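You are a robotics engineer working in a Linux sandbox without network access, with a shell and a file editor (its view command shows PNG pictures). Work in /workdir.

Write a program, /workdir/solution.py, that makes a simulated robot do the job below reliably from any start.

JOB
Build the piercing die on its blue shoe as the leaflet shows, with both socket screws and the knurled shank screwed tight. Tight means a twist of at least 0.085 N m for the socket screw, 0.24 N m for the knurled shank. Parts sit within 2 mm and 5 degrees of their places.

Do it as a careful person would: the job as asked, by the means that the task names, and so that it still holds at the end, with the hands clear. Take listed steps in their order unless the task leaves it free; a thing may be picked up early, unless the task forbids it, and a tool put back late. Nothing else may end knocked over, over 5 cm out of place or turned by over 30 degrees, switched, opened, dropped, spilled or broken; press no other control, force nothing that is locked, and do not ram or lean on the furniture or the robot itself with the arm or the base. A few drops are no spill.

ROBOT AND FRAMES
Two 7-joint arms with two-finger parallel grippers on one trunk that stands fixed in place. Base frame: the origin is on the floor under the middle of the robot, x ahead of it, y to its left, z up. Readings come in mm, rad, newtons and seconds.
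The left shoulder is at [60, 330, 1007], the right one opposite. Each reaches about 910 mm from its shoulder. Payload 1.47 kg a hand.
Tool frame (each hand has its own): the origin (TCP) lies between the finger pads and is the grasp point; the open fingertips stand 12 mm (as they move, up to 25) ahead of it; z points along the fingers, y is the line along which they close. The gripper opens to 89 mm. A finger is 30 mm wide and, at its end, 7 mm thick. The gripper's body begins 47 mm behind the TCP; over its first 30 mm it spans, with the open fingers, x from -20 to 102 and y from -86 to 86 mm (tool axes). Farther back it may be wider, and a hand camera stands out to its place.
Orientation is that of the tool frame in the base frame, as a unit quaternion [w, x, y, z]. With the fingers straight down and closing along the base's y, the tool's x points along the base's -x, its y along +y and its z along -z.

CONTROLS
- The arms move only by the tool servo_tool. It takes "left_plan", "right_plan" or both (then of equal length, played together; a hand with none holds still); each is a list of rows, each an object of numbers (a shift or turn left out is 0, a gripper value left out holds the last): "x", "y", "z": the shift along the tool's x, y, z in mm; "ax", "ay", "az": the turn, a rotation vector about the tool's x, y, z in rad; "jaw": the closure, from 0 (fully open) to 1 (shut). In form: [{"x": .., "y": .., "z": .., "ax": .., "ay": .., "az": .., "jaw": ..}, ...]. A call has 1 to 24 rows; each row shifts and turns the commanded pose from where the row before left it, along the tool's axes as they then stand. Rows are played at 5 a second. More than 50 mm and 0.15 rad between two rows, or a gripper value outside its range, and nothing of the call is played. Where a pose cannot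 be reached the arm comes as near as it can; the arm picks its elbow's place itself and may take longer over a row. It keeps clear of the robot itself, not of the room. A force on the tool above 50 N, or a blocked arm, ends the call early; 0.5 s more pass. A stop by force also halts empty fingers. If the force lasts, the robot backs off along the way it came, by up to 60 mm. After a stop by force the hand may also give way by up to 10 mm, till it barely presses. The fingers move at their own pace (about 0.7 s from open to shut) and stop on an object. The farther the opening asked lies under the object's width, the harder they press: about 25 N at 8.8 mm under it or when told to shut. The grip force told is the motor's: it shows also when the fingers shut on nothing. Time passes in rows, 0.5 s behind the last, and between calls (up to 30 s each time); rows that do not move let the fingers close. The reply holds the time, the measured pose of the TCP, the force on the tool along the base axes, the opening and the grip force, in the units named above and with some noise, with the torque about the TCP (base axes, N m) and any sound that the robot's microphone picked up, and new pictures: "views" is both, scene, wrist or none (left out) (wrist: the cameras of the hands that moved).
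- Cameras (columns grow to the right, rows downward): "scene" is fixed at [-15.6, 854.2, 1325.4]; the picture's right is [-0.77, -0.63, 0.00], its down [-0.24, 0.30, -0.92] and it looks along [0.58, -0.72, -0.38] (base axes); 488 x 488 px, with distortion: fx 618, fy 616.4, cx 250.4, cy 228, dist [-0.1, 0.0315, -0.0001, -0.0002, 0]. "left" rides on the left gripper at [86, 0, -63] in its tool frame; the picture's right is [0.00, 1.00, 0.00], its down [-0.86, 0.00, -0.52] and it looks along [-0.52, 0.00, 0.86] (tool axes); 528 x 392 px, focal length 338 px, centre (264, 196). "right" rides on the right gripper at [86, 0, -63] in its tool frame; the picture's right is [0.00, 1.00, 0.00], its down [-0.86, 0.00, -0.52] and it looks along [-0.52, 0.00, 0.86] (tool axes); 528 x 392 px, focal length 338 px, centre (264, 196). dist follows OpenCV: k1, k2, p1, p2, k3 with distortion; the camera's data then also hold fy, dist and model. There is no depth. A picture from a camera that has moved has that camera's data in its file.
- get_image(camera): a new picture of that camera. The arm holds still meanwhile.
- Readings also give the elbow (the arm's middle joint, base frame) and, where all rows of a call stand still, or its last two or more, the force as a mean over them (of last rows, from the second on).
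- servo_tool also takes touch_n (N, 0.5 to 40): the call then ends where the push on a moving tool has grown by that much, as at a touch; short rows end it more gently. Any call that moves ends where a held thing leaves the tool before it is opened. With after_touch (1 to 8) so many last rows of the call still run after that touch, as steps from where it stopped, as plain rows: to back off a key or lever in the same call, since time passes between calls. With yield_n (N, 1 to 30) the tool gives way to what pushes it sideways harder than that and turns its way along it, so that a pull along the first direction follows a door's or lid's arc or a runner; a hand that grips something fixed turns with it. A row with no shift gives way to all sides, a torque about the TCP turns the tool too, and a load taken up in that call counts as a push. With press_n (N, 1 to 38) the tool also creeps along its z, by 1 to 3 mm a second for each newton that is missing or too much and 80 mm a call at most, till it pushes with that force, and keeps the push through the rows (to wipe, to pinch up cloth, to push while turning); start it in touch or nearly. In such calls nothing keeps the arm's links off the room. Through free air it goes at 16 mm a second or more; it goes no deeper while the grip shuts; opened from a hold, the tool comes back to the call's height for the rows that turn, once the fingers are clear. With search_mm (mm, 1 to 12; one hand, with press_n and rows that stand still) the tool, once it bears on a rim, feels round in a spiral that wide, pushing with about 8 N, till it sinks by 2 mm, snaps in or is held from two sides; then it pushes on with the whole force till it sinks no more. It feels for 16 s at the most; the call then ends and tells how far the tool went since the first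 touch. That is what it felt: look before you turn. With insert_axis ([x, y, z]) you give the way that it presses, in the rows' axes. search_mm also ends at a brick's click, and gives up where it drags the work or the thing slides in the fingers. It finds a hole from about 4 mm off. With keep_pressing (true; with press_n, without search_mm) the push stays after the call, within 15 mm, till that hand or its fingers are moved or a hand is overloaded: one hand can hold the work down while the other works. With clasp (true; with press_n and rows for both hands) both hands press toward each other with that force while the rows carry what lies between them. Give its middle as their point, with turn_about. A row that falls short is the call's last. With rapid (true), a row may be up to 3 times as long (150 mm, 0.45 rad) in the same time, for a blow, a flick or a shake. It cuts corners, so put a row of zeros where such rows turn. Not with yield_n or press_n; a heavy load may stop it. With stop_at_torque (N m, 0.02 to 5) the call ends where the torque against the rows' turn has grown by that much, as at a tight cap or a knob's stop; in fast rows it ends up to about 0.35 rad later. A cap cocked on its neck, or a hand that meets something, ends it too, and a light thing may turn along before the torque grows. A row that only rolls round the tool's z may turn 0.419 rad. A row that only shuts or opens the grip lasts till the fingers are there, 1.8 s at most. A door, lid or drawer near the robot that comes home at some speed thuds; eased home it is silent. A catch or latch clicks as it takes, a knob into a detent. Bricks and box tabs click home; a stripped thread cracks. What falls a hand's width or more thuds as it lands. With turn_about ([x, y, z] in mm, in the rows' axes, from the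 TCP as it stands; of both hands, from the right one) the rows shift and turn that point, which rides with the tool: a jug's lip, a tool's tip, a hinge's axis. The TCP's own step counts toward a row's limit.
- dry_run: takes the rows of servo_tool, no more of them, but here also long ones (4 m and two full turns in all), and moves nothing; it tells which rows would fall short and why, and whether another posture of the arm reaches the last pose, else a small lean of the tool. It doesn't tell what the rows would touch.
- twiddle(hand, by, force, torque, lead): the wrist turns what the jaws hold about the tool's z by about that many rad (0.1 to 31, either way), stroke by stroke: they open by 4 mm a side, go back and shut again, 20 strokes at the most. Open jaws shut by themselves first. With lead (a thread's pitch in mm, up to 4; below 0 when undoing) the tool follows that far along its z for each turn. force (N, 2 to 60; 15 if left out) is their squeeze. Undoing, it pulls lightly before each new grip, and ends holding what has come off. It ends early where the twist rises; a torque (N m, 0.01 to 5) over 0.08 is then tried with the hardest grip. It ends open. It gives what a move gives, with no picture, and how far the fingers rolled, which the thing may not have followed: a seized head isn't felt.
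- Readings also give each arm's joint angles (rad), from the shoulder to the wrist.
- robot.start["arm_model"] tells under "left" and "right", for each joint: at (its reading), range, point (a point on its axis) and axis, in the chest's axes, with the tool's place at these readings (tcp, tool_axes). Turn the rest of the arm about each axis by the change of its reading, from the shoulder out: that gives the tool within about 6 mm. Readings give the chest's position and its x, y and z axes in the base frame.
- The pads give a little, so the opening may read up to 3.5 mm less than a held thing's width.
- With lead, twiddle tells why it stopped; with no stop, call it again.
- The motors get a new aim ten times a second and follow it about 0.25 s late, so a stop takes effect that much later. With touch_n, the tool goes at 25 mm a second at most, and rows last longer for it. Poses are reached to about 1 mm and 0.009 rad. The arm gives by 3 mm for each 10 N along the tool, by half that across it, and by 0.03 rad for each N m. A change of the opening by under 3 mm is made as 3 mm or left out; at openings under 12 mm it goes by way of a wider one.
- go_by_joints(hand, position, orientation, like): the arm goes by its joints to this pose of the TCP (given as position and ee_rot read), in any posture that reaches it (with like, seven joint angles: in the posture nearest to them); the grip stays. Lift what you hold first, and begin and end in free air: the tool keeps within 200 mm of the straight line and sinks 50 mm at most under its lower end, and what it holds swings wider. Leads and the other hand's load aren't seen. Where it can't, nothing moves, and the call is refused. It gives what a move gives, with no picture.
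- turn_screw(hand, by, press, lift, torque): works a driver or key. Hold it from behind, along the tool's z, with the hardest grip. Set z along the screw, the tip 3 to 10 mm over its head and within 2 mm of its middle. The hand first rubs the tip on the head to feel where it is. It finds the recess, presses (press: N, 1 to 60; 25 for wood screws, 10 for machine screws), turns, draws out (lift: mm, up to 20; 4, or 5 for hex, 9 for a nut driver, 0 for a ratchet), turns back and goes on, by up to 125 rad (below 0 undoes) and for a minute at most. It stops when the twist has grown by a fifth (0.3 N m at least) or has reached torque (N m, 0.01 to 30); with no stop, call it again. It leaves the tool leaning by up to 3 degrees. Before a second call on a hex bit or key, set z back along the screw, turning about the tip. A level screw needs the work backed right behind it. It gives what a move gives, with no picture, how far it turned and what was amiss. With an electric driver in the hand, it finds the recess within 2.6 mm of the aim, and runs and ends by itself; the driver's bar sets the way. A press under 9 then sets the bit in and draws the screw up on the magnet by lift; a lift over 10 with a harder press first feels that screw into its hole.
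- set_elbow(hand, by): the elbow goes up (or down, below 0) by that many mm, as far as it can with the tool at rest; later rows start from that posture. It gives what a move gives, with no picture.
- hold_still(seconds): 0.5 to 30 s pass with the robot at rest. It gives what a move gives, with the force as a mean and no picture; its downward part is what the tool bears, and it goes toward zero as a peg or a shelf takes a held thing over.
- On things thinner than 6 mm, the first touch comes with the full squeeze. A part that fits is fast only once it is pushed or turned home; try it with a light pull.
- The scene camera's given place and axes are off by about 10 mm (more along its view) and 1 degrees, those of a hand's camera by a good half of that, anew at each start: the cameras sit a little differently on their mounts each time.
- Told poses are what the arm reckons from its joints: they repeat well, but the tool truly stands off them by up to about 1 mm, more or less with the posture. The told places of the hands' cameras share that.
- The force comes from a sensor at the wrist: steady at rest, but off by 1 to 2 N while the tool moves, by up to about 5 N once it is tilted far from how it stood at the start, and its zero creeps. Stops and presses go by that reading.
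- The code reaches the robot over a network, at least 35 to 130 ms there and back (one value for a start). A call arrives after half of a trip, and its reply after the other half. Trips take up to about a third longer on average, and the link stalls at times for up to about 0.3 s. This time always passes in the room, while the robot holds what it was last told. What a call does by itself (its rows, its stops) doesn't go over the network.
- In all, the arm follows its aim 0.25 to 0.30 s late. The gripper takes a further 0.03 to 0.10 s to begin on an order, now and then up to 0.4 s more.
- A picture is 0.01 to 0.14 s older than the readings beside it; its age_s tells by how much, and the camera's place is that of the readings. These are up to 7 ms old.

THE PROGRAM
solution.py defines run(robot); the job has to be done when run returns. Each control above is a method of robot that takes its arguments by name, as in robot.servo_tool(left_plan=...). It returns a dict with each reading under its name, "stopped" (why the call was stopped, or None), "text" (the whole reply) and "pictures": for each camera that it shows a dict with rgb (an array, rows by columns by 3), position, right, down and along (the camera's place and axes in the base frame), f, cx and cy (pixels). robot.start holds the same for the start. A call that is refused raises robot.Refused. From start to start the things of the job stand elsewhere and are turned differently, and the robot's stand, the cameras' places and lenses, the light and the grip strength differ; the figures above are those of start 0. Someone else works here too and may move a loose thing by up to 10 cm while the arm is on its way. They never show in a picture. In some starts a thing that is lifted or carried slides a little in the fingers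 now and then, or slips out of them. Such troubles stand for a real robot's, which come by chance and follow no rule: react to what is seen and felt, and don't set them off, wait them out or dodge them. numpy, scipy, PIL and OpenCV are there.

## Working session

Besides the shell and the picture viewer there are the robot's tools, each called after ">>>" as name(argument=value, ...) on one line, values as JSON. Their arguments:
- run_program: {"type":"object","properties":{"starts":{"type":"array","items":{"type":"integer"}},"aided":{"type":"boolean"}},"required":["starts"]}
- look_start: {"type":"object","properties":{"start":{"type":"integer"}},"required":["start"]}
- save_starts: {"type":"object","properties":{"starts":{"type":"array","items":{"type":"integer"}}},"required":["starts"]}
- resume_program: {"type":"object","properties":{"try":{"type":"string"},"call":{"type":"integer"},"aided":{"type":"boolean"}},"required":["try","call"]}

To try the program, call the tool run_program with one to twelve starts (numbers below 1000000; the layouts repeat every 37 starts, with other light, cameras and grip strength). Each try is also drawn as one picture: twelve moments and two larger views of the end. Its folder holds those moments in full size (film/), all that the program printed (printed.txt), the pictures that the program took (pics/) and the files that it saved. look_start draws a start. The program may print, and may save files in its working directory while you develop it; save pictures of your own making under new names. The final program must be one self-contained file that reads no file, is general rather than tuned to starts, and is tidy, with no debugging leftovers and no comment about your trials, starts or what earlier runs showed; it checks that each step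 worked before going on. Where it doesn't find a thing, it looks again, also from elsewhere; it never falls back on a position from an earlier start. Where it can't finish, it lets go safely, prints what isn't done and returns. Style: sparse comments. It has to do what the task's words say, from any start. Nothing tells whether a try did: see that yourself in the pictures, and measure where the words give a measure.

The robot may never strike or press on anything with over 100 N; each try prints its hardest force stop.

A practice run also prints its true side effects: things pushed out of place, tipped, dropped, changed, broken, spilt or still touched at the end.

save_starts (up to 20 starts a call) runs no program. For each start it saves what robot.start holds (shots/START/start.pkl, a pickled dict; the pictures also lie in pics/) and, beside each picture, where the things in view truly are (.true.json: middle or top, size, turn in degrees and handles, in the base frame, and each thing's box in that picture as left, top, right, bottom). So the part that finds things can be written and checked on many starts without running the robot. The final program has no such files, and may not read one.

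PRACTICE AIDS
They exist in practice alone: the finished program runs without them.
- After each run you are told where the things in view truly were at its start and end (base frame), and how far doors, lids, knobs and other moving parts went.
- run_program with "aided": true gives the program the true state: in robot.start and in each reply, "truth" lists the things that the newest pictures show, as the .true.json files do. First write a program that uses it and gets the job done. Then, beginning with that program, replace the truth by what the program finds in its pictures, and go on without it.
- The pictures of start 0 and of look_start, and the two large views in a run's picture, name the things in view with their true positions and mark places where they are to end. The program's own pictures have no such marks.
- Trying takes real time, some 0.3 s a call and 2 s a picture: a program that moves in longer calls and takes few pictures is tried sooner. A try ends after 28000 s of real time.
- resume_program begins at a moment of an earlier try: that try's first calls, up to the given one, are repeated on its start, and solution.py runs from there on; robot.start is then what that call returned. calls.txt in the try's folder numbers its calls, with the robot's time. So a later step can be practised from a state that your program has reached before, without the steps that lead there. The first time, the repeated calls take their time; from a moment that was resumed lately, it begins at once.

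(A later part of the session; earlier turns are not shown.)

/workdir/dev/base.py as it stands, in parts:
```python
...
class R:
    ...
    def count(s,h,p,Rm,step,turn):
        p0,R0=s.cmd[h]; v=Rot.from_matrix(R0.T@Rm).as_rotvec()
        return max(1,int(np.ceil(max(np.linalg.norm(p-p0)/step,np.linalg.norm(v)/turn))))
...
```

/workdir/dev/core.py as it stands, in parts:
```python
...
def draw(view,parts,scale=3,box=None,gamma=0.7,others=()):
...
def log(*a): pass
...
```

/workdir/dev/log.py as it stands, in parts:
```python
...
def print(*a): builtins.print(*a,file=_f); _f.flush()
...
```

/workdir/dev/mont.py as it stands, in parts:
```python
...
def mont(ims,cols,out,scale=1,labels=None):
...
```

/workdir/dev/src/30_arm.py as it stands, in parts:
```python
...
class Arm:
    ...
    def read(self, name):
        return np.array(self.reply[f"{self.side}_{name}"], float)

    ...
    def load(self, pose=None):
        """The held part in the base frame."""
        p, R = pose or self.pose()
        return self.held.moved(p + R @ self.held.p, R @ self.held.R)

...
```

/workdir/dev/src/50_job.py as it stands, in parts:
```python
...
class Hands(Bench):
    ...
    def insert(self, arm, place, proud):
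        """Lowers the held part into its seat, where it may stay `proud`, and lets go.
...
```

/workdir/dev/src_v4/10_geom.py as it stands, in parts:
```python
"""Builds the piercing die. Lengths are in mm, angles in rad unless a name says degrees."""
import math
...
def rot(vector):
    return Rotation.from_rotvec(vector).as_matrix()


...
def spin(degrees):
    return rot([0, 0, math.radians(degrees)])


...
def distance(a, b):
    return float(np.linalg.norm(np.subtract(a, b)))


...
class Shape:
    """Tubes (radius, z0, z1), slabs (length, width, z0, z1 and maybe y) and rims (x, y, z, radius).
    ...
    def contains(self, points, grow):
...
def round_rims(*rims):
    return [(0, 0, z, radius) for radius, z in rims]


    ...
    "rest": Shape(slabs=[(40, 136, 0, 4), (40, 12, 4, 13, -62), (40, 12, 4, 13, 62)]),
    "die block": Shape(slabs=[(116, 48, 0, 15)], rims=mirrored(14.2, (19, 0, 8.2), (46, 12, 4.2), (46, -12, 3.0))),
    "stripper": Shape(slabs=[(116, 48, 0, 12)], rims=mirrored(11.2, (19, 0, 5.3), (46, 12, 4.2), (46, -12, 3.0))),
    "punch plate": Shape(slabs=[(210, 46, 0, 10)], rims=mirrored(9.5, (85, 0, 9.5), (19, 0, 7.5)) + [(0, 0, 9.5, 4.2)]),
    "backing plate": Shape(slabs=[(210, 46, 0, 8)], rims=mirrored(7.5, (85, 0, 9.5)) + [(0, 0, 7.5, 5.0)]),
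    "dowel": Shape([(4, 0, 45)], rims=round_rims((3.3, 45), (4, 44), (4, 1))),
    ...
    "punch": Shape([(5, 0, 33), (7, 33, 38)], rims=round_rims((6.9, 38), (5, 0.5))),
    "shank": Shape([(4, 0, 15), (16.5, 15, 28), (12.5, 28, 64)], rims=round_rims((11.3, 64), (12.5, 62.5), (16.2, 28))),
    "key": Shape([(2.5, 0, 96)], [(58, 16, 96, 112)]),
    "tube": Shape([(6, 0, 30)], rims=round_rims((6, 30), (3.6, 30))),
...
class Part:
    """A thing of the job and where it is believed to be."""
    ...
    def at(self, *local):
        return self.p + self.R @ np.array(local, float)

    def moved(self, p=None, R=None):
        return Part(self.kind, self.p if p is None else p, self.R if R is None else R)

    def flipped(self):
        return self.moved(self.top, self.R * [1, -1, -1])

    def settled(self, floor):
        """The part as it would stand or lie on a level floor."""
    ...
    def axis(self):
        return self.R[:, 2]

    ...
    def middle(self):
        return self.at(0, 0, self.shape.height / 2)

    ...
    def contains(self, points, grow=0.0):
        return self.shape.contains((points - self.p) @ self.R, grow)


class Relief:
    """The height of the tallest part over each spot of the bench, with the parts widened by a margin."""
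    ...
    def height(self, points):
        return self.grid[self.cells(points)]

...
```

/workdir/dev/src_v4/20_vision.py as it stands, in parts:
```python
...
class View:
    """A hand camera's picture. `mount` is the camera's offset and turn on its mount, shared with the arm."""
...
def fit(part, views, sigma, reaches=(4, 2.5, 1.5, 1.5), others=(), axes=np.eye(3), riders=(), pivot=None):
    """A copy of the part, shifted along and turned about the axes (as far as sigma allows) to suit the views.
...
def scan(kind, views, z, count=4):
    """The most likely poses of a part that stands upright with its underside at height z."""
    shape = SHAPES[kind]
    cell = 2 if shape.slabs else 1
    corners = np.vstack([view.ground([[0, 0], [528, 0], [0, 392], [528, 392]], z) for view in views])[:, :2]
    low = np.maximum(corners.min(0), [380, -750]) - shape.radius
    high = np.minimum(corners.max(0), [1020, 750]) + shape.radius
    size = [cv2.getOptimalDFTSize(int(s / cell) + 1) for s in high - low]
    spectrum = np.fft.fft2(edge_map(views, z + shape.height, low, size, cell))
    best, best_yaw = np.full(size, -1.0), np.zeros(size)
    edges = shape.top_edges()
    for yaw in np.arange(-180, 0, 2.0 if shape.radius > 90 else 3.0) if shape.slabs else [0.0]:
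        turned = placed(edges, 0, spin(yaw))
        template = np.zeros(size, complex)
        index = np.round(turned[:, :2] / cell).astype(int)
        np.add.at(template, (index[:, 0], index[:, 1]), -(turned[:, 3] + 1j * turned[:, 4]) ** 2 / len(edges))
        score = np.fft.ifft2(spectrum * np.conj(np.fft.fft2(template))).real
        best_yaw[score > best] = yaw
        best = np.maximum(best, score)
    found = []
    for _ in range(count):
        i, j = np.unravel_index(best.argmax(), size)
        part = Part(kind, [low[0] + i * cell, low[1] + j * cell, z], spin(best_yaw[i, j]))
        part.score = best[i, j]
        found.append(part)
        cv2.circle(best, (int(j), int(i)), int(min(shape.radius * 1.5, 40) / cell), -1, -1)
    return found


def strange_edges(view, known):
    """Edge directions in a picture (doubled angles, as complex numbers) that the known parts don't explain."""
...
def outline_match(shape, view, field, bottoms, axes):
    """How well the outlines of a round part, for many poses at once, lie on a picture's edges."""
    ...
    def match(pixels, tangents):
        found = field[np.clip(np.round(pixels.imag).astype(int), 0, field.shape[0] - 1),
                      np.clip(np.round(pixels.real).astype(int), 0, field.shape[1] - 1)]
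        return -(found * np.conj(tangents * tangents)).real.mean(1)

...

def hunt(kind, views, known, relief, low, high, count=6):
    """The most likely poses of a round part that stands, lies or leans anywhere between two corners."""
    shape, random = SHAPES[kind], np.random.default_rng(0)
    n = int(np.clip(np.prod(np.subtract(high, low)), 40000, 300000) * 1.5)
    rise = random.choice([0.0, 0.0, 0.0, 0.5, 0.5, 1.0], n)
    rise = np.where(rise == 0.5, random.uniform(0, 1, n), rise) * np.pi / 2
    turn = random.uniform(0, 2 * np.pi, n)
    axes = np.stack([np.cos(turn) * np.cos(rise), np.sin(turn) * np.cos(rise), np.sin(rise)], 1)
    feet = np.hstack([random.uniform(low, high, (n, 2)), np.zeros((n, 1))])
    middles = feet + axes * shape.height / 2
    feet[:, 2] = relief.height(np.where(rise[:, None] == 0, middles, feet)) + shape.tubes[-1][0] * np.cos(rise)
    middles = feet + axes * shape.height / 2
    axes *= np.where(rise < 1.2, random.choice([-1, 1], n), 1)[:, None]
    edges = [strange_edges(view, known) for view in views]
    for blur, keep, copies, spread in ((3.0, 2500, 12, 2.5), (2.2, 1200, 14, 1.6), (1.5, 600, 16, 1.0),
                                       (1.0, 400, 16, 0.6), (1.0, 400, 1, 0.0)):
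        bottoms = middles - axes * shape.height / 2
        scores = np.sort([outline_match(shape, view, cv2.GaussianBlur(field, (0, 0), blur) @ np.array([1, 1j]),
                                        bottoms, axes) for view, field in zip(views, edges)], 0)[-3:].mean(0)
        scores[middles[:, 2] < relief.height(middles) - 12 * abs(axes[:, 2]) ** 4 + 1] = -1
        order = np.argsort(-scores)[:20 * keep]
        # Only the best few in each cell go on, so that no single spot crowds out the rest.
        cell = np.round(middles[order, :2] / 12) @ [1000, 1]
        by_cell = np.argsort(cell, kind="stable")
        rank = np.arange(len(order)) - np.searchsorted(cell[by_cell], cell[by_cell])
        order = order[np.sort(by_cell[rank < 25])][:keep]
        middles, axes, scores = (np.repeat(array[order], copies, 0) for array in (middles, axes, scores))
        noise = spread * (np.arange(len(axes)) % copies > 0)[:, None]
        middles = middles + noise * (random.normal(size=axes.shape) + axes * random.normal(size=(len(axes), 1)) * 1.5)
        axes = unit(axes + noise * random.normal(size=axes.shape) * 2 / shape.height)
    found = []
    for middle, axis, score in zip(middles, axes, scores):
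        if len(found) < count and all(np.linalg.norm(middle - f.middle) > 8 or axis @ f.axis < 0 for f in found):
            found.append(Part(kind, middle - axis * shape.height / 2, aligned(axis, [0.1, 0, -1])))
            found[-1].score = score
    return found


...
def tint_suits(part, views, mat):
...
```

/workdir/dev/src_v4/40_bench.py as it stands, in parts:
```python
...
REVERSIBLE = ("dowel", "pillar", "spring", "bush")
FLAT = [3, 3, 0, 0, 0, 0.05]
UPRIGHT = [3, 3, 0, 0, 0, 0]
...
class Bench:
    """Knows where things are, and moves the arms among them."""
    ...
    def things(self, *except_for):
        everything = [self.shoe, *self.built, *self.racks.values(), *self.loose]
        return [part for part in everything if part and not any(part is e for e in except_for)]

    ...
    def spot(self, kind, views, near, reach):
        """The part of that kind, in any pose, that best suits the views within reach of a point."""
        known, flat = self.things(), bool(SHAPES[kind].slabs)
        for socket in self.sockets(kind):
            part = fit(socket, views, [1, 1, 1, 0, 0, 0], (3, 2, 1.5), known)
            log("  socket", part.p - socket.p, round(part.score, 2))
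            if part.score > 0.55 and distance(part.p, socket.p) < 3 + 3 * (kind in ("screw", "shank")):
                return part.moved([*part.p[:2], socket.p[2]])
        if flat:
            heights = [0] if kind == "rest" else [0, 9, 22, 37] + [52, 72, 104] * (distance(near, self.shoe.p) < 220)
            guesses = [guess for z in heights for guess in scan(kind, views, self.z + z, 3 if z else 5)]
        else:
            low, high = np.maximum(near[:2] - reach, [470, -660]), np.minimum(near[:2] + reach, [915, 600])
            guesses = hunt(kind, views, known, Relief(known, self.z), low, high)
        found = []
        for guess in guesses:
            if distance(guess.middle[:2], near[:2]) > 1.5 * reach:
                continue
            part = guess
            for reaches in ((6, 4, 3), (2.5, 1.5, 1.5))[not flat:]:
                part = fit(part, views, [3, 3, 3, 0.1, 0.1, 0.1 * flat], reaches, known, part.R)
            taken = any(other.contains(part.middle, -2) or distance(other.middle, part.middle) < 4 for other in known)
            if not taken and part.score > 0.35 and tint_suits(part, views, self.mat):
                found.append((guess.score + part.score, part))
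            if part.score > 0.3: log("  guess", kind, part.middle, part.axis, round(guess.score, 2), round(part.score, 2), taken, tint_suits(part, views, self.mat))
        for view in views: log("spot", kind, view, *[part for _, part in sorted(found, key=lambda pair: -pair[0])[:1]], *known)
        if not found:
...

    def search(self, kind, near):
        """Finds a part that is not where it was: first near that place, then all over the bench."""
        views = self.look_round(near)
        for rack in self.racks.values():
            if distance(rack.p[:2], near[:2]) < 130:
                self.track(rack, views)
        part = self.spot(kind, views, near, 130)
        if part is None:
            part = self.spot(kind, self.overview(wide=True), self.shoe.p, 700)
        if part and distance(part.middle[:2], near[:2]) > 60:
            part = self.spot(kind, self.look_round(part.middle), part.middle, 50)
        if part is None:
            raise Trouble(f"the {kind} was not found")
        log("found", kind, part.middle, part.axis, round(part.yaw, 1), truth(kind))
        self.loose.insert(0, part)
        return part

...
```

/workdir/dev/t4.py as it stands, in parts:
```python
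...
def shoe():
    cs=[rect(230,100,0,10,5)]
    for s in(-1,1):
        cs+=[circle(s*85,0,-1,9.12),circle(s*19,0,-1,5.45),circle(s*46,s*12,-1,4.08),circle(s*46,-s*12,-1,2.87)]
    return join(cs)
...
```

View /workdir/pics/a.png

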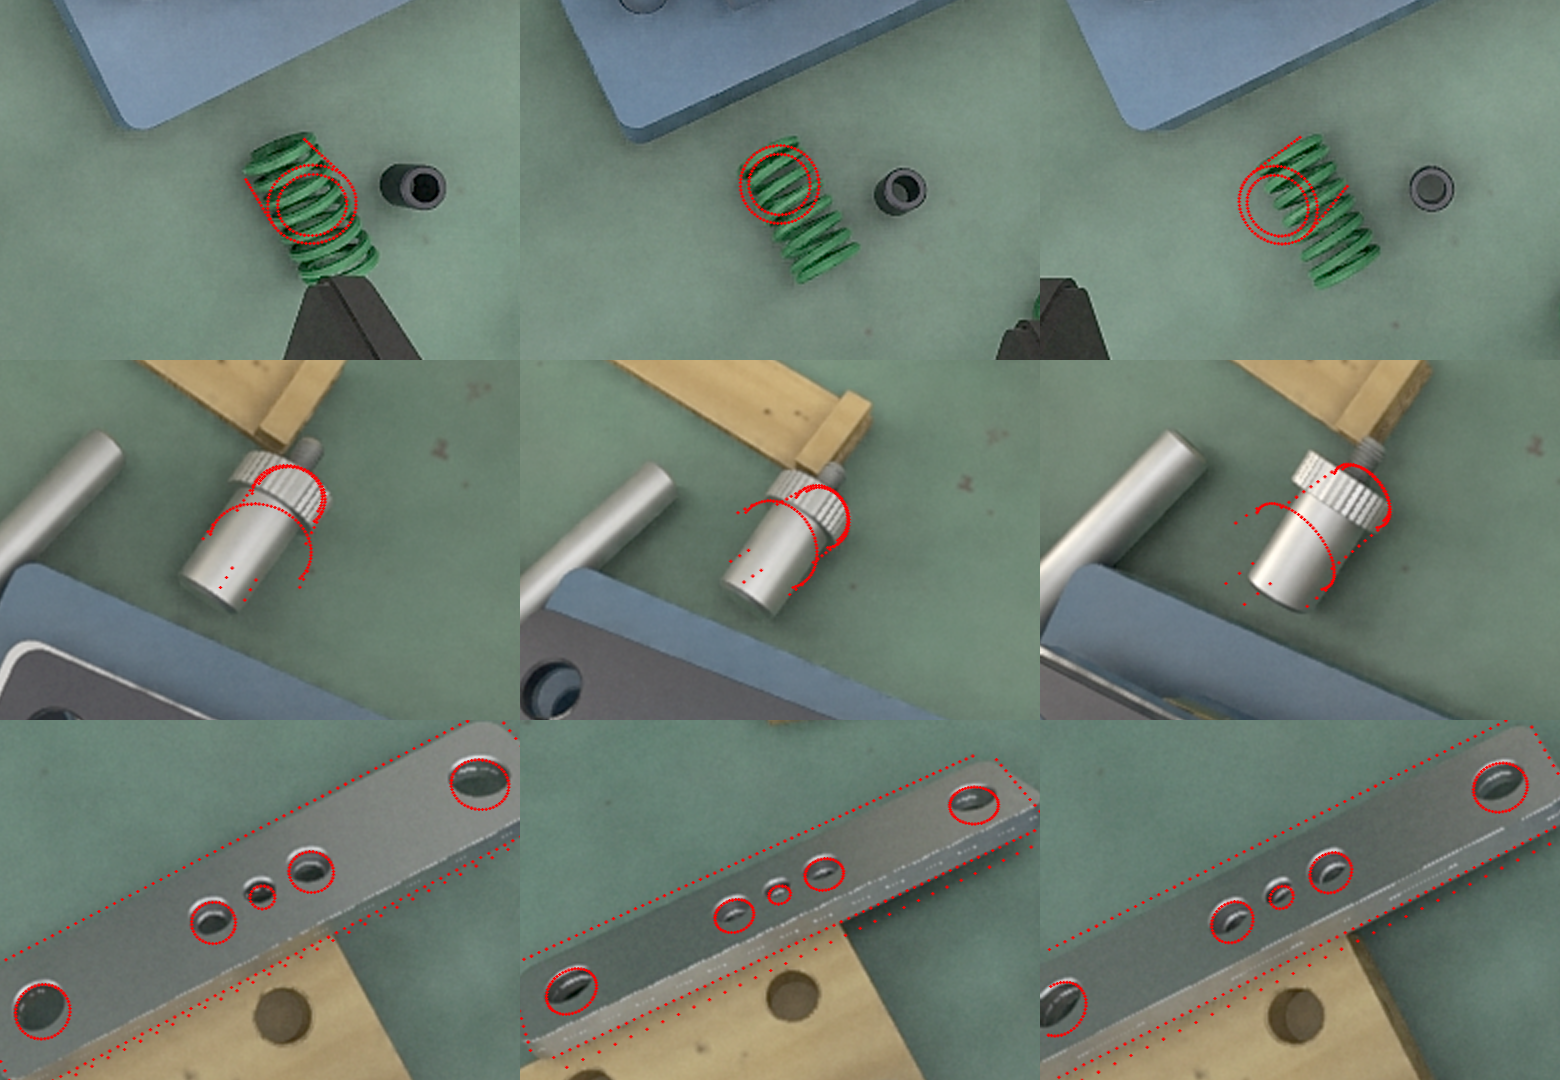

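```bash
cd /workdir/dev; cat > t13.py <<'E'
# collects the recorded searches
from core import *
import re
cases=[]
NAMES={"dowel":"dowel","die block":"die block","bush":"bush","stripper":"stripper","screw":"screw","pillar":"pillar","spring":"spring","punch plate":"punch plate","punch":"piercing","backing plate":"backing","shank":"shank","rest":"rest"}
for d in sorted(glob.glob('/workdir/runs/0*/rec.pkl')):
    run=d.split('/')[-2]
    if run<'014': continue
    raw=pickle.load(open(d,'rb')); groups={}
    for l in open(d.replace('rec.pkl','log.txt')):
        m=re.match(r'\s*(\d+)\s+\d+ spot (.*) #(\d+)',l)
        if m: groups.setdefault((int(m[1]),m[2]),[]).append(int(m[3]))
    last=None
    for (n,kind),idx in groups.items():
        if len(idx)!=3: continue
        r=raw[idx[0]]; t=r['truth']; t=t.get('things',[]) if isinstance(t,dict) else t
        parts=r['parts']
        if parts[0][0]!=kind: continue
        f=Part(*parts[0]); T=[x for x in t if NAMES[kind] in x['name']]
        T=min(T,key=lambda x:distance(x['centre'],f.middle),default=None)
        key=(kind,T and tuple(np.round(np.array(T['centre'])/4)), T or tuple(np.round(f.middle/6)) and None)
        key=(kind,tuple(np.round(np.array(T['centre'] if T else f.middle)/5)))
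        cnt=sum(c['run']==run and c['key']==key for c in cases)
        if cnt>=2: continue
        cases.append(dict(run=run,n=n,kind=kind,key=key,T=T,old=parts[0],known=parts[1:],mat=r['mat'],views=[{k:raw[i][k] for k in('rgb','focal','centre','tool_R','tcp','width','mount')} for i in idx]))
pickle.dump(cases,open('/tmp/cases.pkl','wb'))
import collections
print(len(cases),collections.Counter(c['kind'] for c in cases)); print([c['T'] for c in cases if c['T']][40])
E
python3 t13.py
cat > t14.py <<'E'
from core import *
import time
cases=pickle.load(open('/tmp/cases.pkl','rb'))
def mk(r):
    v=View.__new__(View); v.__dict__.update(r); v.image=cv2.GaussianBlur(16*np.sqrt(v.rgb.astype(np.float32)+6),(0,0),0.6); return v
def one(c):
    B=Bench.__new__(Bench); known=[Part(*p) for p in c['known']]
    B.shoe=known[0]; B.built=[]; B.racks={}; B.loose=known[1:]; B.aim=None; B.z=B.shoe.p[2]; B.mat=c['mat']
    views=[mk(r) for r in c['views']]; old=Part(*c['old'])
    return B.spot(c['kind'],views,old.middle+[20,-15,0],130),old,views
if __name__=='__main__':
  k,m=int(sys.argv[1]),int(sys.argv[2]); kinds=sys.argv[3].split(',') if len(sys.argv)>3 else None
  for i,c in enumerate(cases):
    if i%m!=k or kinds and c['kind'] not in kinds: continue
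    t=time.time(); new,old,_=one(c); T=c['T']
    def err(p): return (99,99) if p is None else (round(distance(p.middle,T['centre']),1),round(min(p.lean,180-p.lean)-min(T.get('tilt',0),180-T.get('tilt',0)))) if T else (round(distance(p.middle,old.middle),1),round(p.lean))
    eo,en=err(old),err(new)
    if max(eo[0],en[0])>3.5 or T and max(abs(eo[1]),abs(en[1]))>4: print(i,c['run'],c['n'],c['kind'],T and (T['centre'],T.get('tilt',0)),'old',eo,'new',en,new and round(new.score,2),'%.0fs'%(time.time()-t),flush=True)
E
python3 - <<'E'
def sub(f,a,b):
    s=open(f).read(); assert s.count(a)==1,(f,a,s.count(a)); open(f,'w').write(s.replace(a,b))
sub('src/10_geom.py','''    "shank": Shape([(4, 0, 15), (16.5, 15, 28), (12.5, 28, 64)], rims=round_rims((11.3, 64), (12.5, 62.5), (16.2, 28))),''',
'''    "shank": Shape([(4, 0, 15), (16.5, 15, 28), (12.5, 28, 64)],
                   rims=round_rims((11.3, 64), (12.5, 62.5), (16.2, 28), (16.2, 15), (3.8, 0))),''')
sub('src/20_vision.py','''        scores[middles[:, 2] < relief.height(middles) - 12 * abs(axes[:, 2]) ** 4 + 1] = -1
''','''        scores[middles[:, 2] < relief.height(middles) - 12 * abs(axes[:, 2]) ** 4 + 1] = -1
        spine = middles + axes * shape.height * np.array([-0.5, 0, 0.5])[:, None, None]
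        underside = spine[..., 2] - shape.tubes[-1][0] * np.hypot(axes[:, 0], axes[:, 1])
        sunk, afloat = relief.floor - underside.min(0), (underside - relief.height(spine)).min(0)
        scores -= 0.02 * np.maximum(np.maximum(sunk, afloat) - 4, 0)
''')
sub('src/40_bench.py','''            guesses = [guess for z in heights for guess in scan(kind, views, self.z + z, 3 if z else 5)]
''','''            guesses = [guess for z in heights for guess in scan(kind, views, self.z + z, 3 if z else 5)]
''')
s=open('src/40_bench.py').read()
a=s.index("        found = []\n        for guess in guesses:\n            if distance(guess.middle[:2], near[:2]) > 1.5")
b=s.index("    def search(self")
s=s[:a]+'''        guesses = [guess for guess in guesses if distance(guess.middle[:2], near[:2]) <= 1.5 * reach]
        found = [(guess.score, part) for guess in guesses for part in self.refine(guess, views)]
        if flat and found and max(part.score for _, part in found) < 0.62:
            for rank, part in sorted(found, key=lambda pair: -pair[0] - pair[1].score)[:3]:
                for turn in ([0.35, 0, 0], [-0.35, 0, 0], [0.65, 0, 0], [-0.65, 0, 0], [0, 0.25, 0], [0, -0.25, 0]):
                    R = spin(part.yaw) @ rot(turn)
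                    found += [(rank, one) for one in
                              self.refine(part.moved(part.top - R[:, 2] * part.shape.height, R), views)]
        found = [(rank + part.score, part) for rank, part in found
                 if part.score > 0.35 and tint_suits(part, views, self.mat)]
        for rank, part in sorted(found, key=lambda pair: -pair[0])[:4]: log("  guess", kind, part.middle, part.axis, round(rank, 2), round(part.score, 2))
        for view in views: log("spot", kind, view, *[part for _, part in sorted(found, key=lambda pair: -pair[0])[:1]], *known)
        return max(found, key=lambda pair: pair[0], default=(0, None))[1]

    def refine(self, guess, views):
        """Yields the poses near a guess that suit the views and in which the part could have come to rest."""
        known, flat, part = self.things(), bool(guess.shape.slabs), guess
        for reaches in ((6, 4, 3), (2.5, 1.5, 1.5))[not flat:]:
            part = fit(part, views, [3, 3, 3, 0.1, 0.1, 0.1 * flat], reaches, known, part.R)
        if part.score < 0.2 or any(other.contains(part.middle, -2) or distance(other.middle, part.middle) < 4
                                   for other in known):
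            return
        if part.kind in REVERSIBLE and part.axis[2] < 0:
            part, part.score = part.flipped(), part.score
        cloud = part.cloud()
        if cloud[:, 2].min() > self.z - 4 and any(other.contains(cloud, 5).any() or part.contains(other.cloud(), 4).any()
                                                  for other in known):
            part.score -= 0.06
            yield part
        part = part.settled(self.z)
        if abs(part.middle[2] - cloud[:, 2].mean()) < 15:
            yield fit(part, views, FLAT if flat or part.lean > 30 else UPRIGHT, others=known)

'''+s[b:]
s=s.replace('''            part, part.score = part.flipped(), part.score
''','''            part.p, part.R = part.top, part.R * [1, -1, -1]
''')
open('src/40_bench.py','w').write(s)
E
(python3 t14.py 0 2 > /tmp/a0 & python3 t14.py 1 2 > /tmp/a1; wait) ; sort -n /tmp/a0 /tmp/a1 | cut -c1-150
```

```text
130 Counter({'punch plate': 23, 'rest': 23, 'backing plate': 17, 'shank': 15, 'spring': 14, 'die block': 13, 'pillar': 12, 'stripper': 8, 'dowel': 2, 'screw': 2, 'bush': 1})
{'name': 'die spring', 'centre': [609.0, 20.0, 753.0], 'size': [26.0, 26.0, 50.0], 'yaw': 92.0, 'tilt': 90, 'foot_top_z': [736.0, 771.0]}
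3 014_start1 28 punch plate ([774.0, 363.0, 755.0], 6) old (1.3, -1) new (10.3, -6) 0.38 8s
15 015_start0 44 dowel ([566.0, 380.0, 744.0], 90) old (0.7, -7) new (0.5, 0) 0.54 2s
20 015_start2 27 punch plate ([792.0, 364.0, 758.0], 0) old (0.4, 0) new (99, 99) None 5s
27 015_start3 44 pillar ([547.0, 381.0, 749.0], 90) old (4.2, 0) new (1.1, 0) 0.41 2s
31 016_start4 37 backing plate ([754.0, -479.0, 744.0], 0) old (2.1, 5) new (0.8, 0) 0.78 5s
34 016_start5 37 backing plate ([724.0, -535.0, 744.0], 0) old (2.4, 8) new (1.1, 0) 0.78 5s
40 016_start7 29 backing plate ([750.0, -496.0, 744.0], 0) old (1.3, 5) new (0.8, 0) 0.86 5s
49 017_start10 157 pillar ([761.0, 134.0, 760.0], 76) old (2.4, 11) new (1.6, 2) 0.58 2s
52 017_start10 207 spring ([609.0, 20.0, 753.0], 90) old (11.2, -73) new (1.3, 0) 0.63 2s
55 017_start10 278 punch plate ([779.0, 295.0, 756.0], 30) old (2.1, -19) new (2.0, 0) 0.63 7s
56 017_start10 281 punch plate ([779.0, 295.0, 756.0], 30) old (2.1, -19) new (1.4, -1) 0.72 7s
57 017_start10 365 backing plate ([738.0, -372.0, 744.0], 0) old (2.9, 9) new (1.5, 0) 0.73 5s
58 017_start10 414 shank None old (0.0, 89) new (99, 99) None 2s
68 017_start11 93 die block ([677.0, -1.0, 784.0], 42) old (21.6, -40) new (1.9, -1) 0.76 7s
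69 017_start11 97 die block ([677.0, -1.0, 784.0], 42) old (13.1, -34) new (205.0, -42) 1.0 6s
74 017_start11 614 spring ([560.0, -181.0, 765.0], 0) old (4.4, 1) new (1.3, 0) 0.77 2s
77 017_start11 693 spring ([559.0, -182.0, 765.0], 0) old (4.3, 1) new (1.5, 0) 0.74 2s
82 017_start11 763 shank None old (0.0, 63) new (99, 99) None 2s
83 017_start11 792 shank None old (0.0, 157) new (99, 99) None 2s
84 017_start11 799 shank None old (0.0, 102) new (99, 99) None 2s
85 017_start11 805 shank None old (0.0, 87) new (99, 99) None 2s
86 017_start8 29 backing plate ([750.0, -453.0, 744.0], 0) old (1.4, 7) new (1.3, 0) 0.78 5s
95 017_start8 236 spring ([562.0, -178.0, 765.0], 0) old (4.0, 1) new (0.9, 0) 0.8 1s
99 017_start8 295 backing plate ([766.0, -414.0, 744.0], 0) old (1.9, 8) new (0.7, 0) 0.78 4s
100 017_start8 319 shank ([806.0, -5.0, 756.0], 97) old (31.5, -11) new (2.0, 1) 0.41 2s
101 017_start8 322 shank ([806.0, -5.0, 756.0], 97) old (18.5, -29) new (0.9, 1) 0.57 2s
104 017_start9 27 backing plate ([835.0, -262.0, 757.0], 0) old (2.2, 5) new (2.2, 5) 0.7 5s
105 017_start9 37 backing plate ([759.0, -476.0, 744.0], 0) old (0.7, 6) new (0.9, 0) 0.73 5s
119 017_start9 514 punch plate ([778.0, 185.0, 756.0], 32) old (3.1, -19) new (1.2, -1) 0.63 7s
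123 017_start9 552 backing plate ([766.0, -437.0, 744.0], 0) old (2.0, 7) new (1.2, 0) 0.74 4s
```

```bash
cd /workdir/dev; python3 - <<'E'
s=open('src/40_bench.py').read()
a=s.index("        guesses = [guess for guess in guesses if distance")
b=s.index("    def search(self")
s=s[:a]+'''        found = [pair for guess in guesses if distance(guess.middle[:2], near[:2]) <= 1.5 * reach
                 for pair in self.refine(guess, views)]
        if flat and found and max(part.score for _, part in found) < 0.62:
            for rank, part in sorted(found, key=lambda pair: -pair[0])[:3]:
                for turn in ([0.35, 0, 0], [-0.35, 0, 0], [0.65, 0, 0], [-0.65, 0, 0], [0, 0.25, 0], [0, -0.25, 0]):
                    R = spin(part.yaw) @ rot(turn)
                    guess = part.moved(part.top - R[:, 2] * part.shape.height, R)
                    guess.score = rank - part.score
                    found += self.refine(guess, views)
        found = [(rank, part) for rank, part in found if part.score > 0.33 and tint_suits(part, views, self.mat)]
        for rank, part in sorted(found, key=lambda pair: -pair[0])[:4]: log("  guess", kind, part.middle, part.axis, round(rank, 2), round(part.score, 2))
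        for view in views: log("spot", kind, view, *[part for _, part in sorted(found, key=lambda pair: -pair[0])[:1]], *known)
        return max(found, key=lambda pair: pair[0], default=(0, None))[1]

    def refine(self, guess, views):
        """Poses near a guess, each with its rank: how well it suits the views, and whether a part can rest so."""
        known, flat, part = self.things(), bool(guess.shape.slabs), guess
        for reaches in ((6, 4, 3), (2.5, 1.5, 1.5))[not flat:]:
            part = fit(part, views, [3, 3, 3, 0.1, 0.1, 0.1 * flat], reaches, known, part.R)
        if any(other.contains(part.middle, -2) or distance(other.middle, part.middle) < 4 for other in known):
            return []
        if part.kind in REVERSIBLE and part.axis[2] < 0:
            part.p, part.R = part.top, part.R * [1, -1, -1]
        cloud, settled = part.cloud(), part.settled(self.z)
        borne = cloud[:, 2].min() > self.z - 4 and any(other.contains(cloud, 5).any() for other in known)
        poses = [(guess.score + part.score - (0.06 if borne else 0.14), part)]
        if distance(settled.middle, part.middle) < 15:
            settled = fit(settled, views, FLAT if flat or part.lean > 30 else UPRIGHT, others=known)
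            poses.append((guess.score + settled.score, settled))
        return poses

'''+s[b:]
open('src/40_bench.py','w').write(s)
E
cat > /tmp/v.py <<'E'
import sys; sys.path.insert(0,'/workdir/dev')
from t14 import *
import core
core.__dict__['log']=lambda *a: print(*a) if 'guess' in a[0] else None
ims=[]
for i in eval(sys.argv[1]):
    print(i); new,old,views=one(cases[i]); p=new or old
    for v in views: ims.append(draw(v,[p],2,(p.middle,120,75)))
mont(ims,3,'/workdir/pics/a.png')
E
python3 /tmp/v.py "[58,69,82,83,85]"
```

```text
58
  guess shank [789.68 -46.58 755.93] [ 0.98  0.15 -0.11] 0.81 0.33
69
  guess die block [853.88  95.79 747.23] [0. 0. 1.] 1.34 1.0
  guess die block [854.1   95.78 746.92] [-0.02 -0.02  1.  ] 1.24 0.97
  guess die block [675.66  -0.83 770.97] [0.14 0.04 0.99] 0.77 0.4
  guess die block [672.16  -0.15 781.87] [0.17 0.01 0.99] 0.76 0.39
82
83
85
```

View /workdir/pics/a.png

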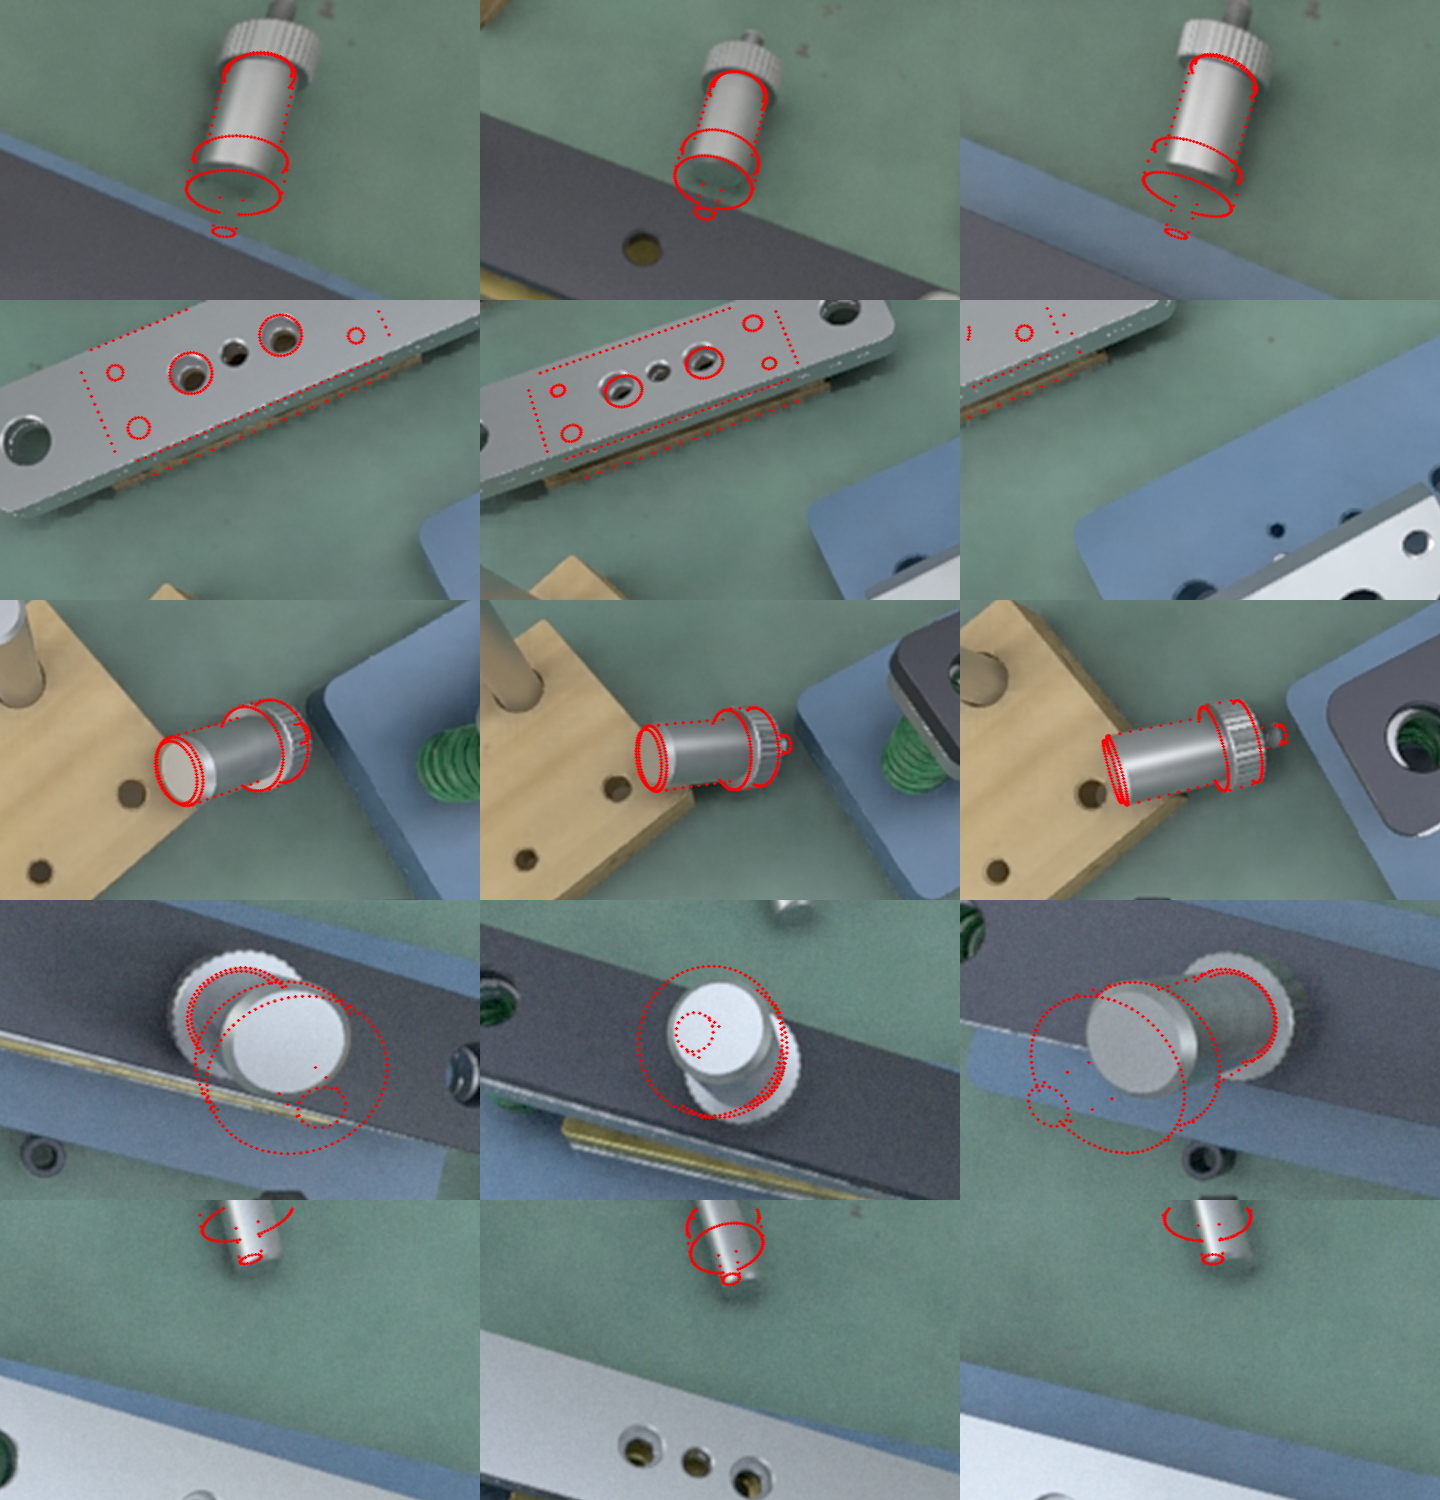

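```bash
cd /workdir/dev; python3 - <<'E'
def sub(f,a,b):
    s=open(f).read(); assert s.count(a)==1,(f,a,s.count(a)); open(f,'w').write(s.replace(a,b))
sub('src/20_vision.py','''        underside = spine[..., 2] - shape.tubes[-1][0] * np.hypot(axes[:, 0], axes[:, 1])
''','''        underside = spine[..., 2] - np.outer(radii, np.hypot(axes[:, 0], axes[:, 1]))
''')
sub('src/20_vision.py','''    edges = [strange_edges(view, known) for view in views]
''','''    edges = [strange_edges(view, known) for view in views]
    radii = [shape.tubes[i][0] for i in (0, (len(shape.tubes) - 1) // 2, -1)]
''')
sub('src/20_vision.py','''high, count=6):''','''high, count=8):''')
sub('src/20_vision.py','''        if len(found) < count and all(np.linalg.norm(middle - f.middle) > 8 or axis @ f.axis < 0 for f in found):
''','''        if len(found) < count and all(distance(middle, f.middle) > 9 or axis @ f.axis < 0.8 for f in found):
''')
sub('src/40_bench.py','''            guesses = hunt(kind, views, known, Relief(known, self.z), low, high)
''','''            guesses = hunt(kind, views, known, Relief(known, self.z), low, high)
            for guess in guesses[:4] * (kind not in REVERSIBLE):
                _, z0, z1 = max(guess.shape.tubes, key=lambda tube: tube[2] - tube[1])
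                guesses.append(guess.moved(guess.at(0, 0, z0 + z1), guess.R * [1, -1, -1]))
                guesses[-1].score = guess.score
''')
sub('src/40_bench.py','''        if any(other.contains(part.middle, -2) or distance(other.middle, part.middle) < 4 for other in known):
            return []
''','''        cloud = part.cloud()
        if any(other.contains(part.middle, -2) or other.contains(cloud, -1.5).mean() > 0.15
               or distance(other.middle, part.middle) < 4 for other in known):
            return []
''')
sub('src/40_bench.py','''        cloud, settled = part.cloud(), part.settled(self.z)
''','''        settled = part.settled(self.z)
''')
E
(python3 t14.py 0 2 > /tmp/a0 & python3 t14.py 1 2 > /tmp/a1; wait) ; sort -n /tmp/a0 /tmp/a1 | cut -c1-150
```

```text
15 015_start0 44 dowel ([566.0, 380.0, 744.0], 90) old (0.7, -7) new (0.5, 0) 0.54 2s
27 015_start3 44 pillar ([547.0, 381.0, 749.0], 90) old (4.2, 0) new (1.1, 0) 0.41 2s
31 016_start4 37 backing plate ([754.0, -479.0, 744.0], 0) old (2.1, 5) new (0.8, 0) 0.78 5s
34 016_start5 37 backing plate ([724.0, -535.0, 744.0], 0) old (2.4, 8) new (1.1, 0) 0.78 4s
40 016_start7 29 backing plate ([750.0, -496.0, 744.0], 0) old (1.3, 5) new (0.8, 0) 0.86 3s
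49 017_start10 157 pillar ([761.0, 134.0, 760.0], 76) old (2.4, 11) new (1.6, 2) 0.64 1s
52 017_start10 207 spring ([609.0, 20.0, 753.0], 90) old (11.2, -73) new (1.3, 0) 0.63 2s
55 017_start10 278 punch plate ([779.0, 295.0, 756.0], 30) old (2.1, -19) new (2.0, 0) 0.69 6s
56 017_start10 281 punch plate ([779.0, 295.0, 756.0], 30) old (2.1, -19) new (1.4, -1) 0.78 8s
57 017_start10 365 backing plate ([738.0, -372.0, 744.0], 0) old (2.9, 9) new (1.5, 0) 0.73 5s
58 017_start10 414 shank None old (0.0, 89) new (26.2, 96) 0.49 3s
68 017_start11 93 die block ([677.0, -1.0, 784.0], 42) old (21.6, -40) new (1.9, -1) 0.82 8s
69 017_start11 97 die block ([677.0, -1.0, 784.0], 42) old (13.1, -34) new (1.4, -1) 0.93 9s
74 017_start11 614 spring ([560.0, -181.0, 765.0], 0) old (4.4, 1) new (1.3, 0) 0.77 2s
77 017_start11 693 spring ([559.0, -182.0, 765.0], 0) old (4.3, 1) new (1.5, 0) 0.74 3s
82 017_start11 763 shank None old (0.0, 63) new (5.2, 96) 0.35 3s
83 017_start11 792 shank None old (0.0, 157) new (27.4, 20) 0.46 3s
84 017_start11 799 shank None old (0.0, 102) new (99, 99) None 3s
85 017_start11 805 shank None old (0.0, 87) new (99, 99) None 2s
86 017_start8 29 backing plate ([750.0, -453.0, 744.0], 0) old (1.4, 7) new (1.3, 0) 0.78 6s
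95 017_start8 236 spring ([562.0, -178.0, 765.0], 0) old (4.0, 1) new (0.9, 0) 0.8 2s
99 017_start8 295 backing plate ([766.0, -414.0, 744.0], 0) old (1.9, 8) new (0.7, 0) 0.78 5s
100 017_start8 319 shank ([806.0, -5.0, 756.0], 97) old (31.5, -11) new (1.3, 1) 0.58 3s
101 017_start8 322 shank ([806.0, -5.0, 756.0], 97) old (18.5, -29) new (0.9, 1) 0.57 3s
104 017_start9 27 backing plate ([835.0, -262.0, 757.0], 0) old (2.2, 5) new (2.2, 5) 0.76 5s
105 017_start9 37 backing plate ([759.0, -476.0, 744.0], 0) old (0.7, 6) new (0.9, 0) 0.73 6s
119 017_start9 514 punch plate ([778.0, 185.0, 756.0], 32) old (3.1, -19) new (1.2, -1) 0.69 8s
123 017_start9 552 backing plate ([766.0, -437.0, 744.0], 0) old (2.0, 7) new (1.2, 0) 0.74 6s
```

```bash
cd /workdir/dev; cat > /tmp/w.py <<'E'
import sys; sys.path.insert(0,'/workdir/dev')
from t14 import *
c=cases[82]; known=[Part(*p) for p in c['known']]; views=[mk(r) for r in c['views']]; old=Part(*c['old']); z=known[0].p[2]
rel=Relief(known,z)
for g in hunt('shank',views,known,rel,old.middle[:2]-130,old.middle[:2]+130): print(g.middle,g.axis,round(g.score,2))
print('old',old.middle,old.axis,[outline_match(old.shape,v,cv2.GaussianBlur(strange_edges(v,known),(0,0),1.0)@np.array([1,1j]),old.p[None],old.axis[None]) for v in views], rel.height(np.array([old.p,old.middle,old.top])),fit(old,views,[3,3,3,.1,.1,0],(2.5,1.5,1.5),known,old.R).score)
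E
python3 /tmp/w.py
```

```text
[697.41 149.98 784.41] [-0.06 -0.13  0.99] 0.37
[666.   226.47 789.51] [-0.06 -0.36  0.93] 0.36
[699.35 112.46 754.42] [0.02 1.   0.05] 0.35
[682.03 192.84 790.49] [-0.05 -0.07  1.  ] 0.34
[669.22 235.71 788.69] [ 0.04 -0.07  1.  ] 0.3
[696.13 114.39 752.82] [ 0.05 -0.99 -0.09] 0.29
[796.91   3.46 763.52] [0.11 0.72 0.68] 0.28
[701.58 126.61 755.29] [ 0.07 -1.   -0.01] 0.26
old [700.01 108.88 760.84] [0.03 0.89 0.46] [array([0.25]), array([0.35]), array([0.35])] [739.73 739.73 761.73] 0.4805468022823334
```

```bash
cd /workdir/dev; python3 - <<'E'
def sub(f,a,b):
    s=open(f).read(); assert s.count(a)==1,(f,a,s.count(a)); open(f,'w').write(s.replace(a,b))
s=open('src/40_bench.py').read()
a=s.index("        if flat and found and max(part.score")
b=s.index("        found = [(rank, part) for rank, part in found if part.score > 0.33")
s=s[:a]+'''        if found and max(part.score for _, part in found) < (0.62 if flat else 0.5):
            # It may lean on something.
            turns = [(0.35, 0, 0), (0.65, 0, 0), (0, 0.25, 0)] if flat else [(0, 0.25, 0), (0, 0.5, 0)]
            for (rank, part), turn, sign in product(sorted(found, key=lambda pair: -pair[0])[:4], turns, (-1, 1)):
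                R = part.settled(self.z).R @ rot(np.multiply(sign, turn))
                guess = part.moved(part.middle - R[:, 2] * part.shape.height / 2, R)
                guess.p[2] += max(0, self.z - guess.cloud()[:, 2].min())
                guess.score = rank - part.score
                found += self.refine(guess, views)
'''+s[b:]
open('src/40_bench.py','w').write(s)
E
(python3 t14.py 0 2 > /tmp/a0 & python3 t14.py 1 2 > /tmp/a1; wait) ; sort -n /tmp/a0 /tmp/a1 | cut -c1-150 | awk '!/backing/'
```

```text
15 015_start0 44 dowel ([566.0, 380.0, 744.0], 90) old (0.7, -7) new (0.5, 0) 0.54 2s
27 015_start3 44 pillar ([547.0, 381.0, 749.0], 90) old (4.2, 0) new (1.5, 0) 0.46 3s
49 017_start10 157 pillar ([761.0, 134.0, 760.0], 76) old (2.4, 11) new (1.6, 2) 0.64 3s
52 017_start10 207 spring ([609.0, 20.0, 753.0], 90) old (11.2, -73) new (1.3, 0) 0.63 3s
55 017_start10 278 punch plate ([779.0, 295.0, 756.0], 30) old (2.1, -19) new (2.1, 0) 0.69 8s
56 017_start10 281 punch plate ([779.0, 295.0, 756.0], 30) old (2.1, -19) new (1.4, -1) 0.78 8s
58 017_start10 414 shank None old (0.0, 89) new (26.4, 96) 0.5 4s
68 017_start11 93 die block ([677.0, -1.0, 784.0], 42) old (21.6, -40) new (2.0, -1) 0.81 8s
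69 017_start11 97 die block ([677.0, -1.0, 784.0], 42) old (13.1, -34) new (1.3, -1) 0.93 9s
74 017_start11 614 spring ([560.0, -181.0, 765.0], 0) old (4.4, 1) new (1.3, 0) 0.77 2s
77 017_start11 693 spring ([559.0, -182.0, 765.0], 0) old (4.3, 1) new (1.5, 0) 0.74 2s
82 017_start11 763 shank None old (0.0, 63) new (5.2, 96) 0.35 4s
83 017_start11 792 shank None old (0.0, 157) new (27.4, 20) 0.46 3s
85 017_start11 805 shank None old (0.0, 87) new (99, 99) None 3s
95 017_start8 236 spring ([562.0, -178.0, 765.0], 0) old (4.0, 1) new (0.9, 0) 0.8 2s
100 017_start8 319 shank ([806.0, -5.0, 756.0], 97) old (31.5, -11) new (1.3, 1) 0.58 3s
101 017_start8 322 shank ([806.0, -5.0, 756.0], 97) old (18.5, -29) new (0.9, 1) 0.57 2s
119 017_start9 514 punch plate ([778.0, 185.0, 756.0], 32) old (3.1, -19) new (1.0, 0) 0.69 8s
```

```bash
cd /workdir/dev; python3 - <<'E'
def sub(f,a,b):
    s=open(f).read(); assert s.count(a)==1,(f,a,s.count(a)); open(f,'w').write(s.replace(a,b))
sub('src/40_bench.py','''(2.5, 1.5, 1.5))[not flat:]:
            part = fit(part, views, [3, 3, 3, 0.1, 0.1, 0.1 * flat]''','''(2.5, 1.5, 1.5))[part.shape.radius < 15:]:
            part = fit(part, views, [3, 3, 3, 0.1, 0.1, 0.1 * flat]''')
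E
(python3 t14.py 0 2 shank > /tmp/a0 & python3 t14.py 1 2 shank > /tmp/a1; wait) ; sort -n /tmp/a0 /tmp/a1 | cut -c1-150 | awk '!/backing/'
```

```text
58 017_start10 414 shank None old (0.0, 89) new (26.4, 96) 0.48 3s
83 017_start11 792 shank None old (0.0, 157) new (25.0, 18) 0.52 3s
84 017_start11 799 shank None old (0.0, 102) new (6.3, 121) 0.35 6s
85 017_start11 805 shank None old (0.0, 87) new (28.5, 70) 0.35 4s
100 017_start8 319 shank ([806.0, -5.0, 756.0], 97) old (31.5, -11) new (1.3, 1) 0.59 4s
101 017_start8 322 shank ([806.0, -5.0, 756.0], 97) old (18.5, -29) new (0.9, 1) 0.56 4s
```

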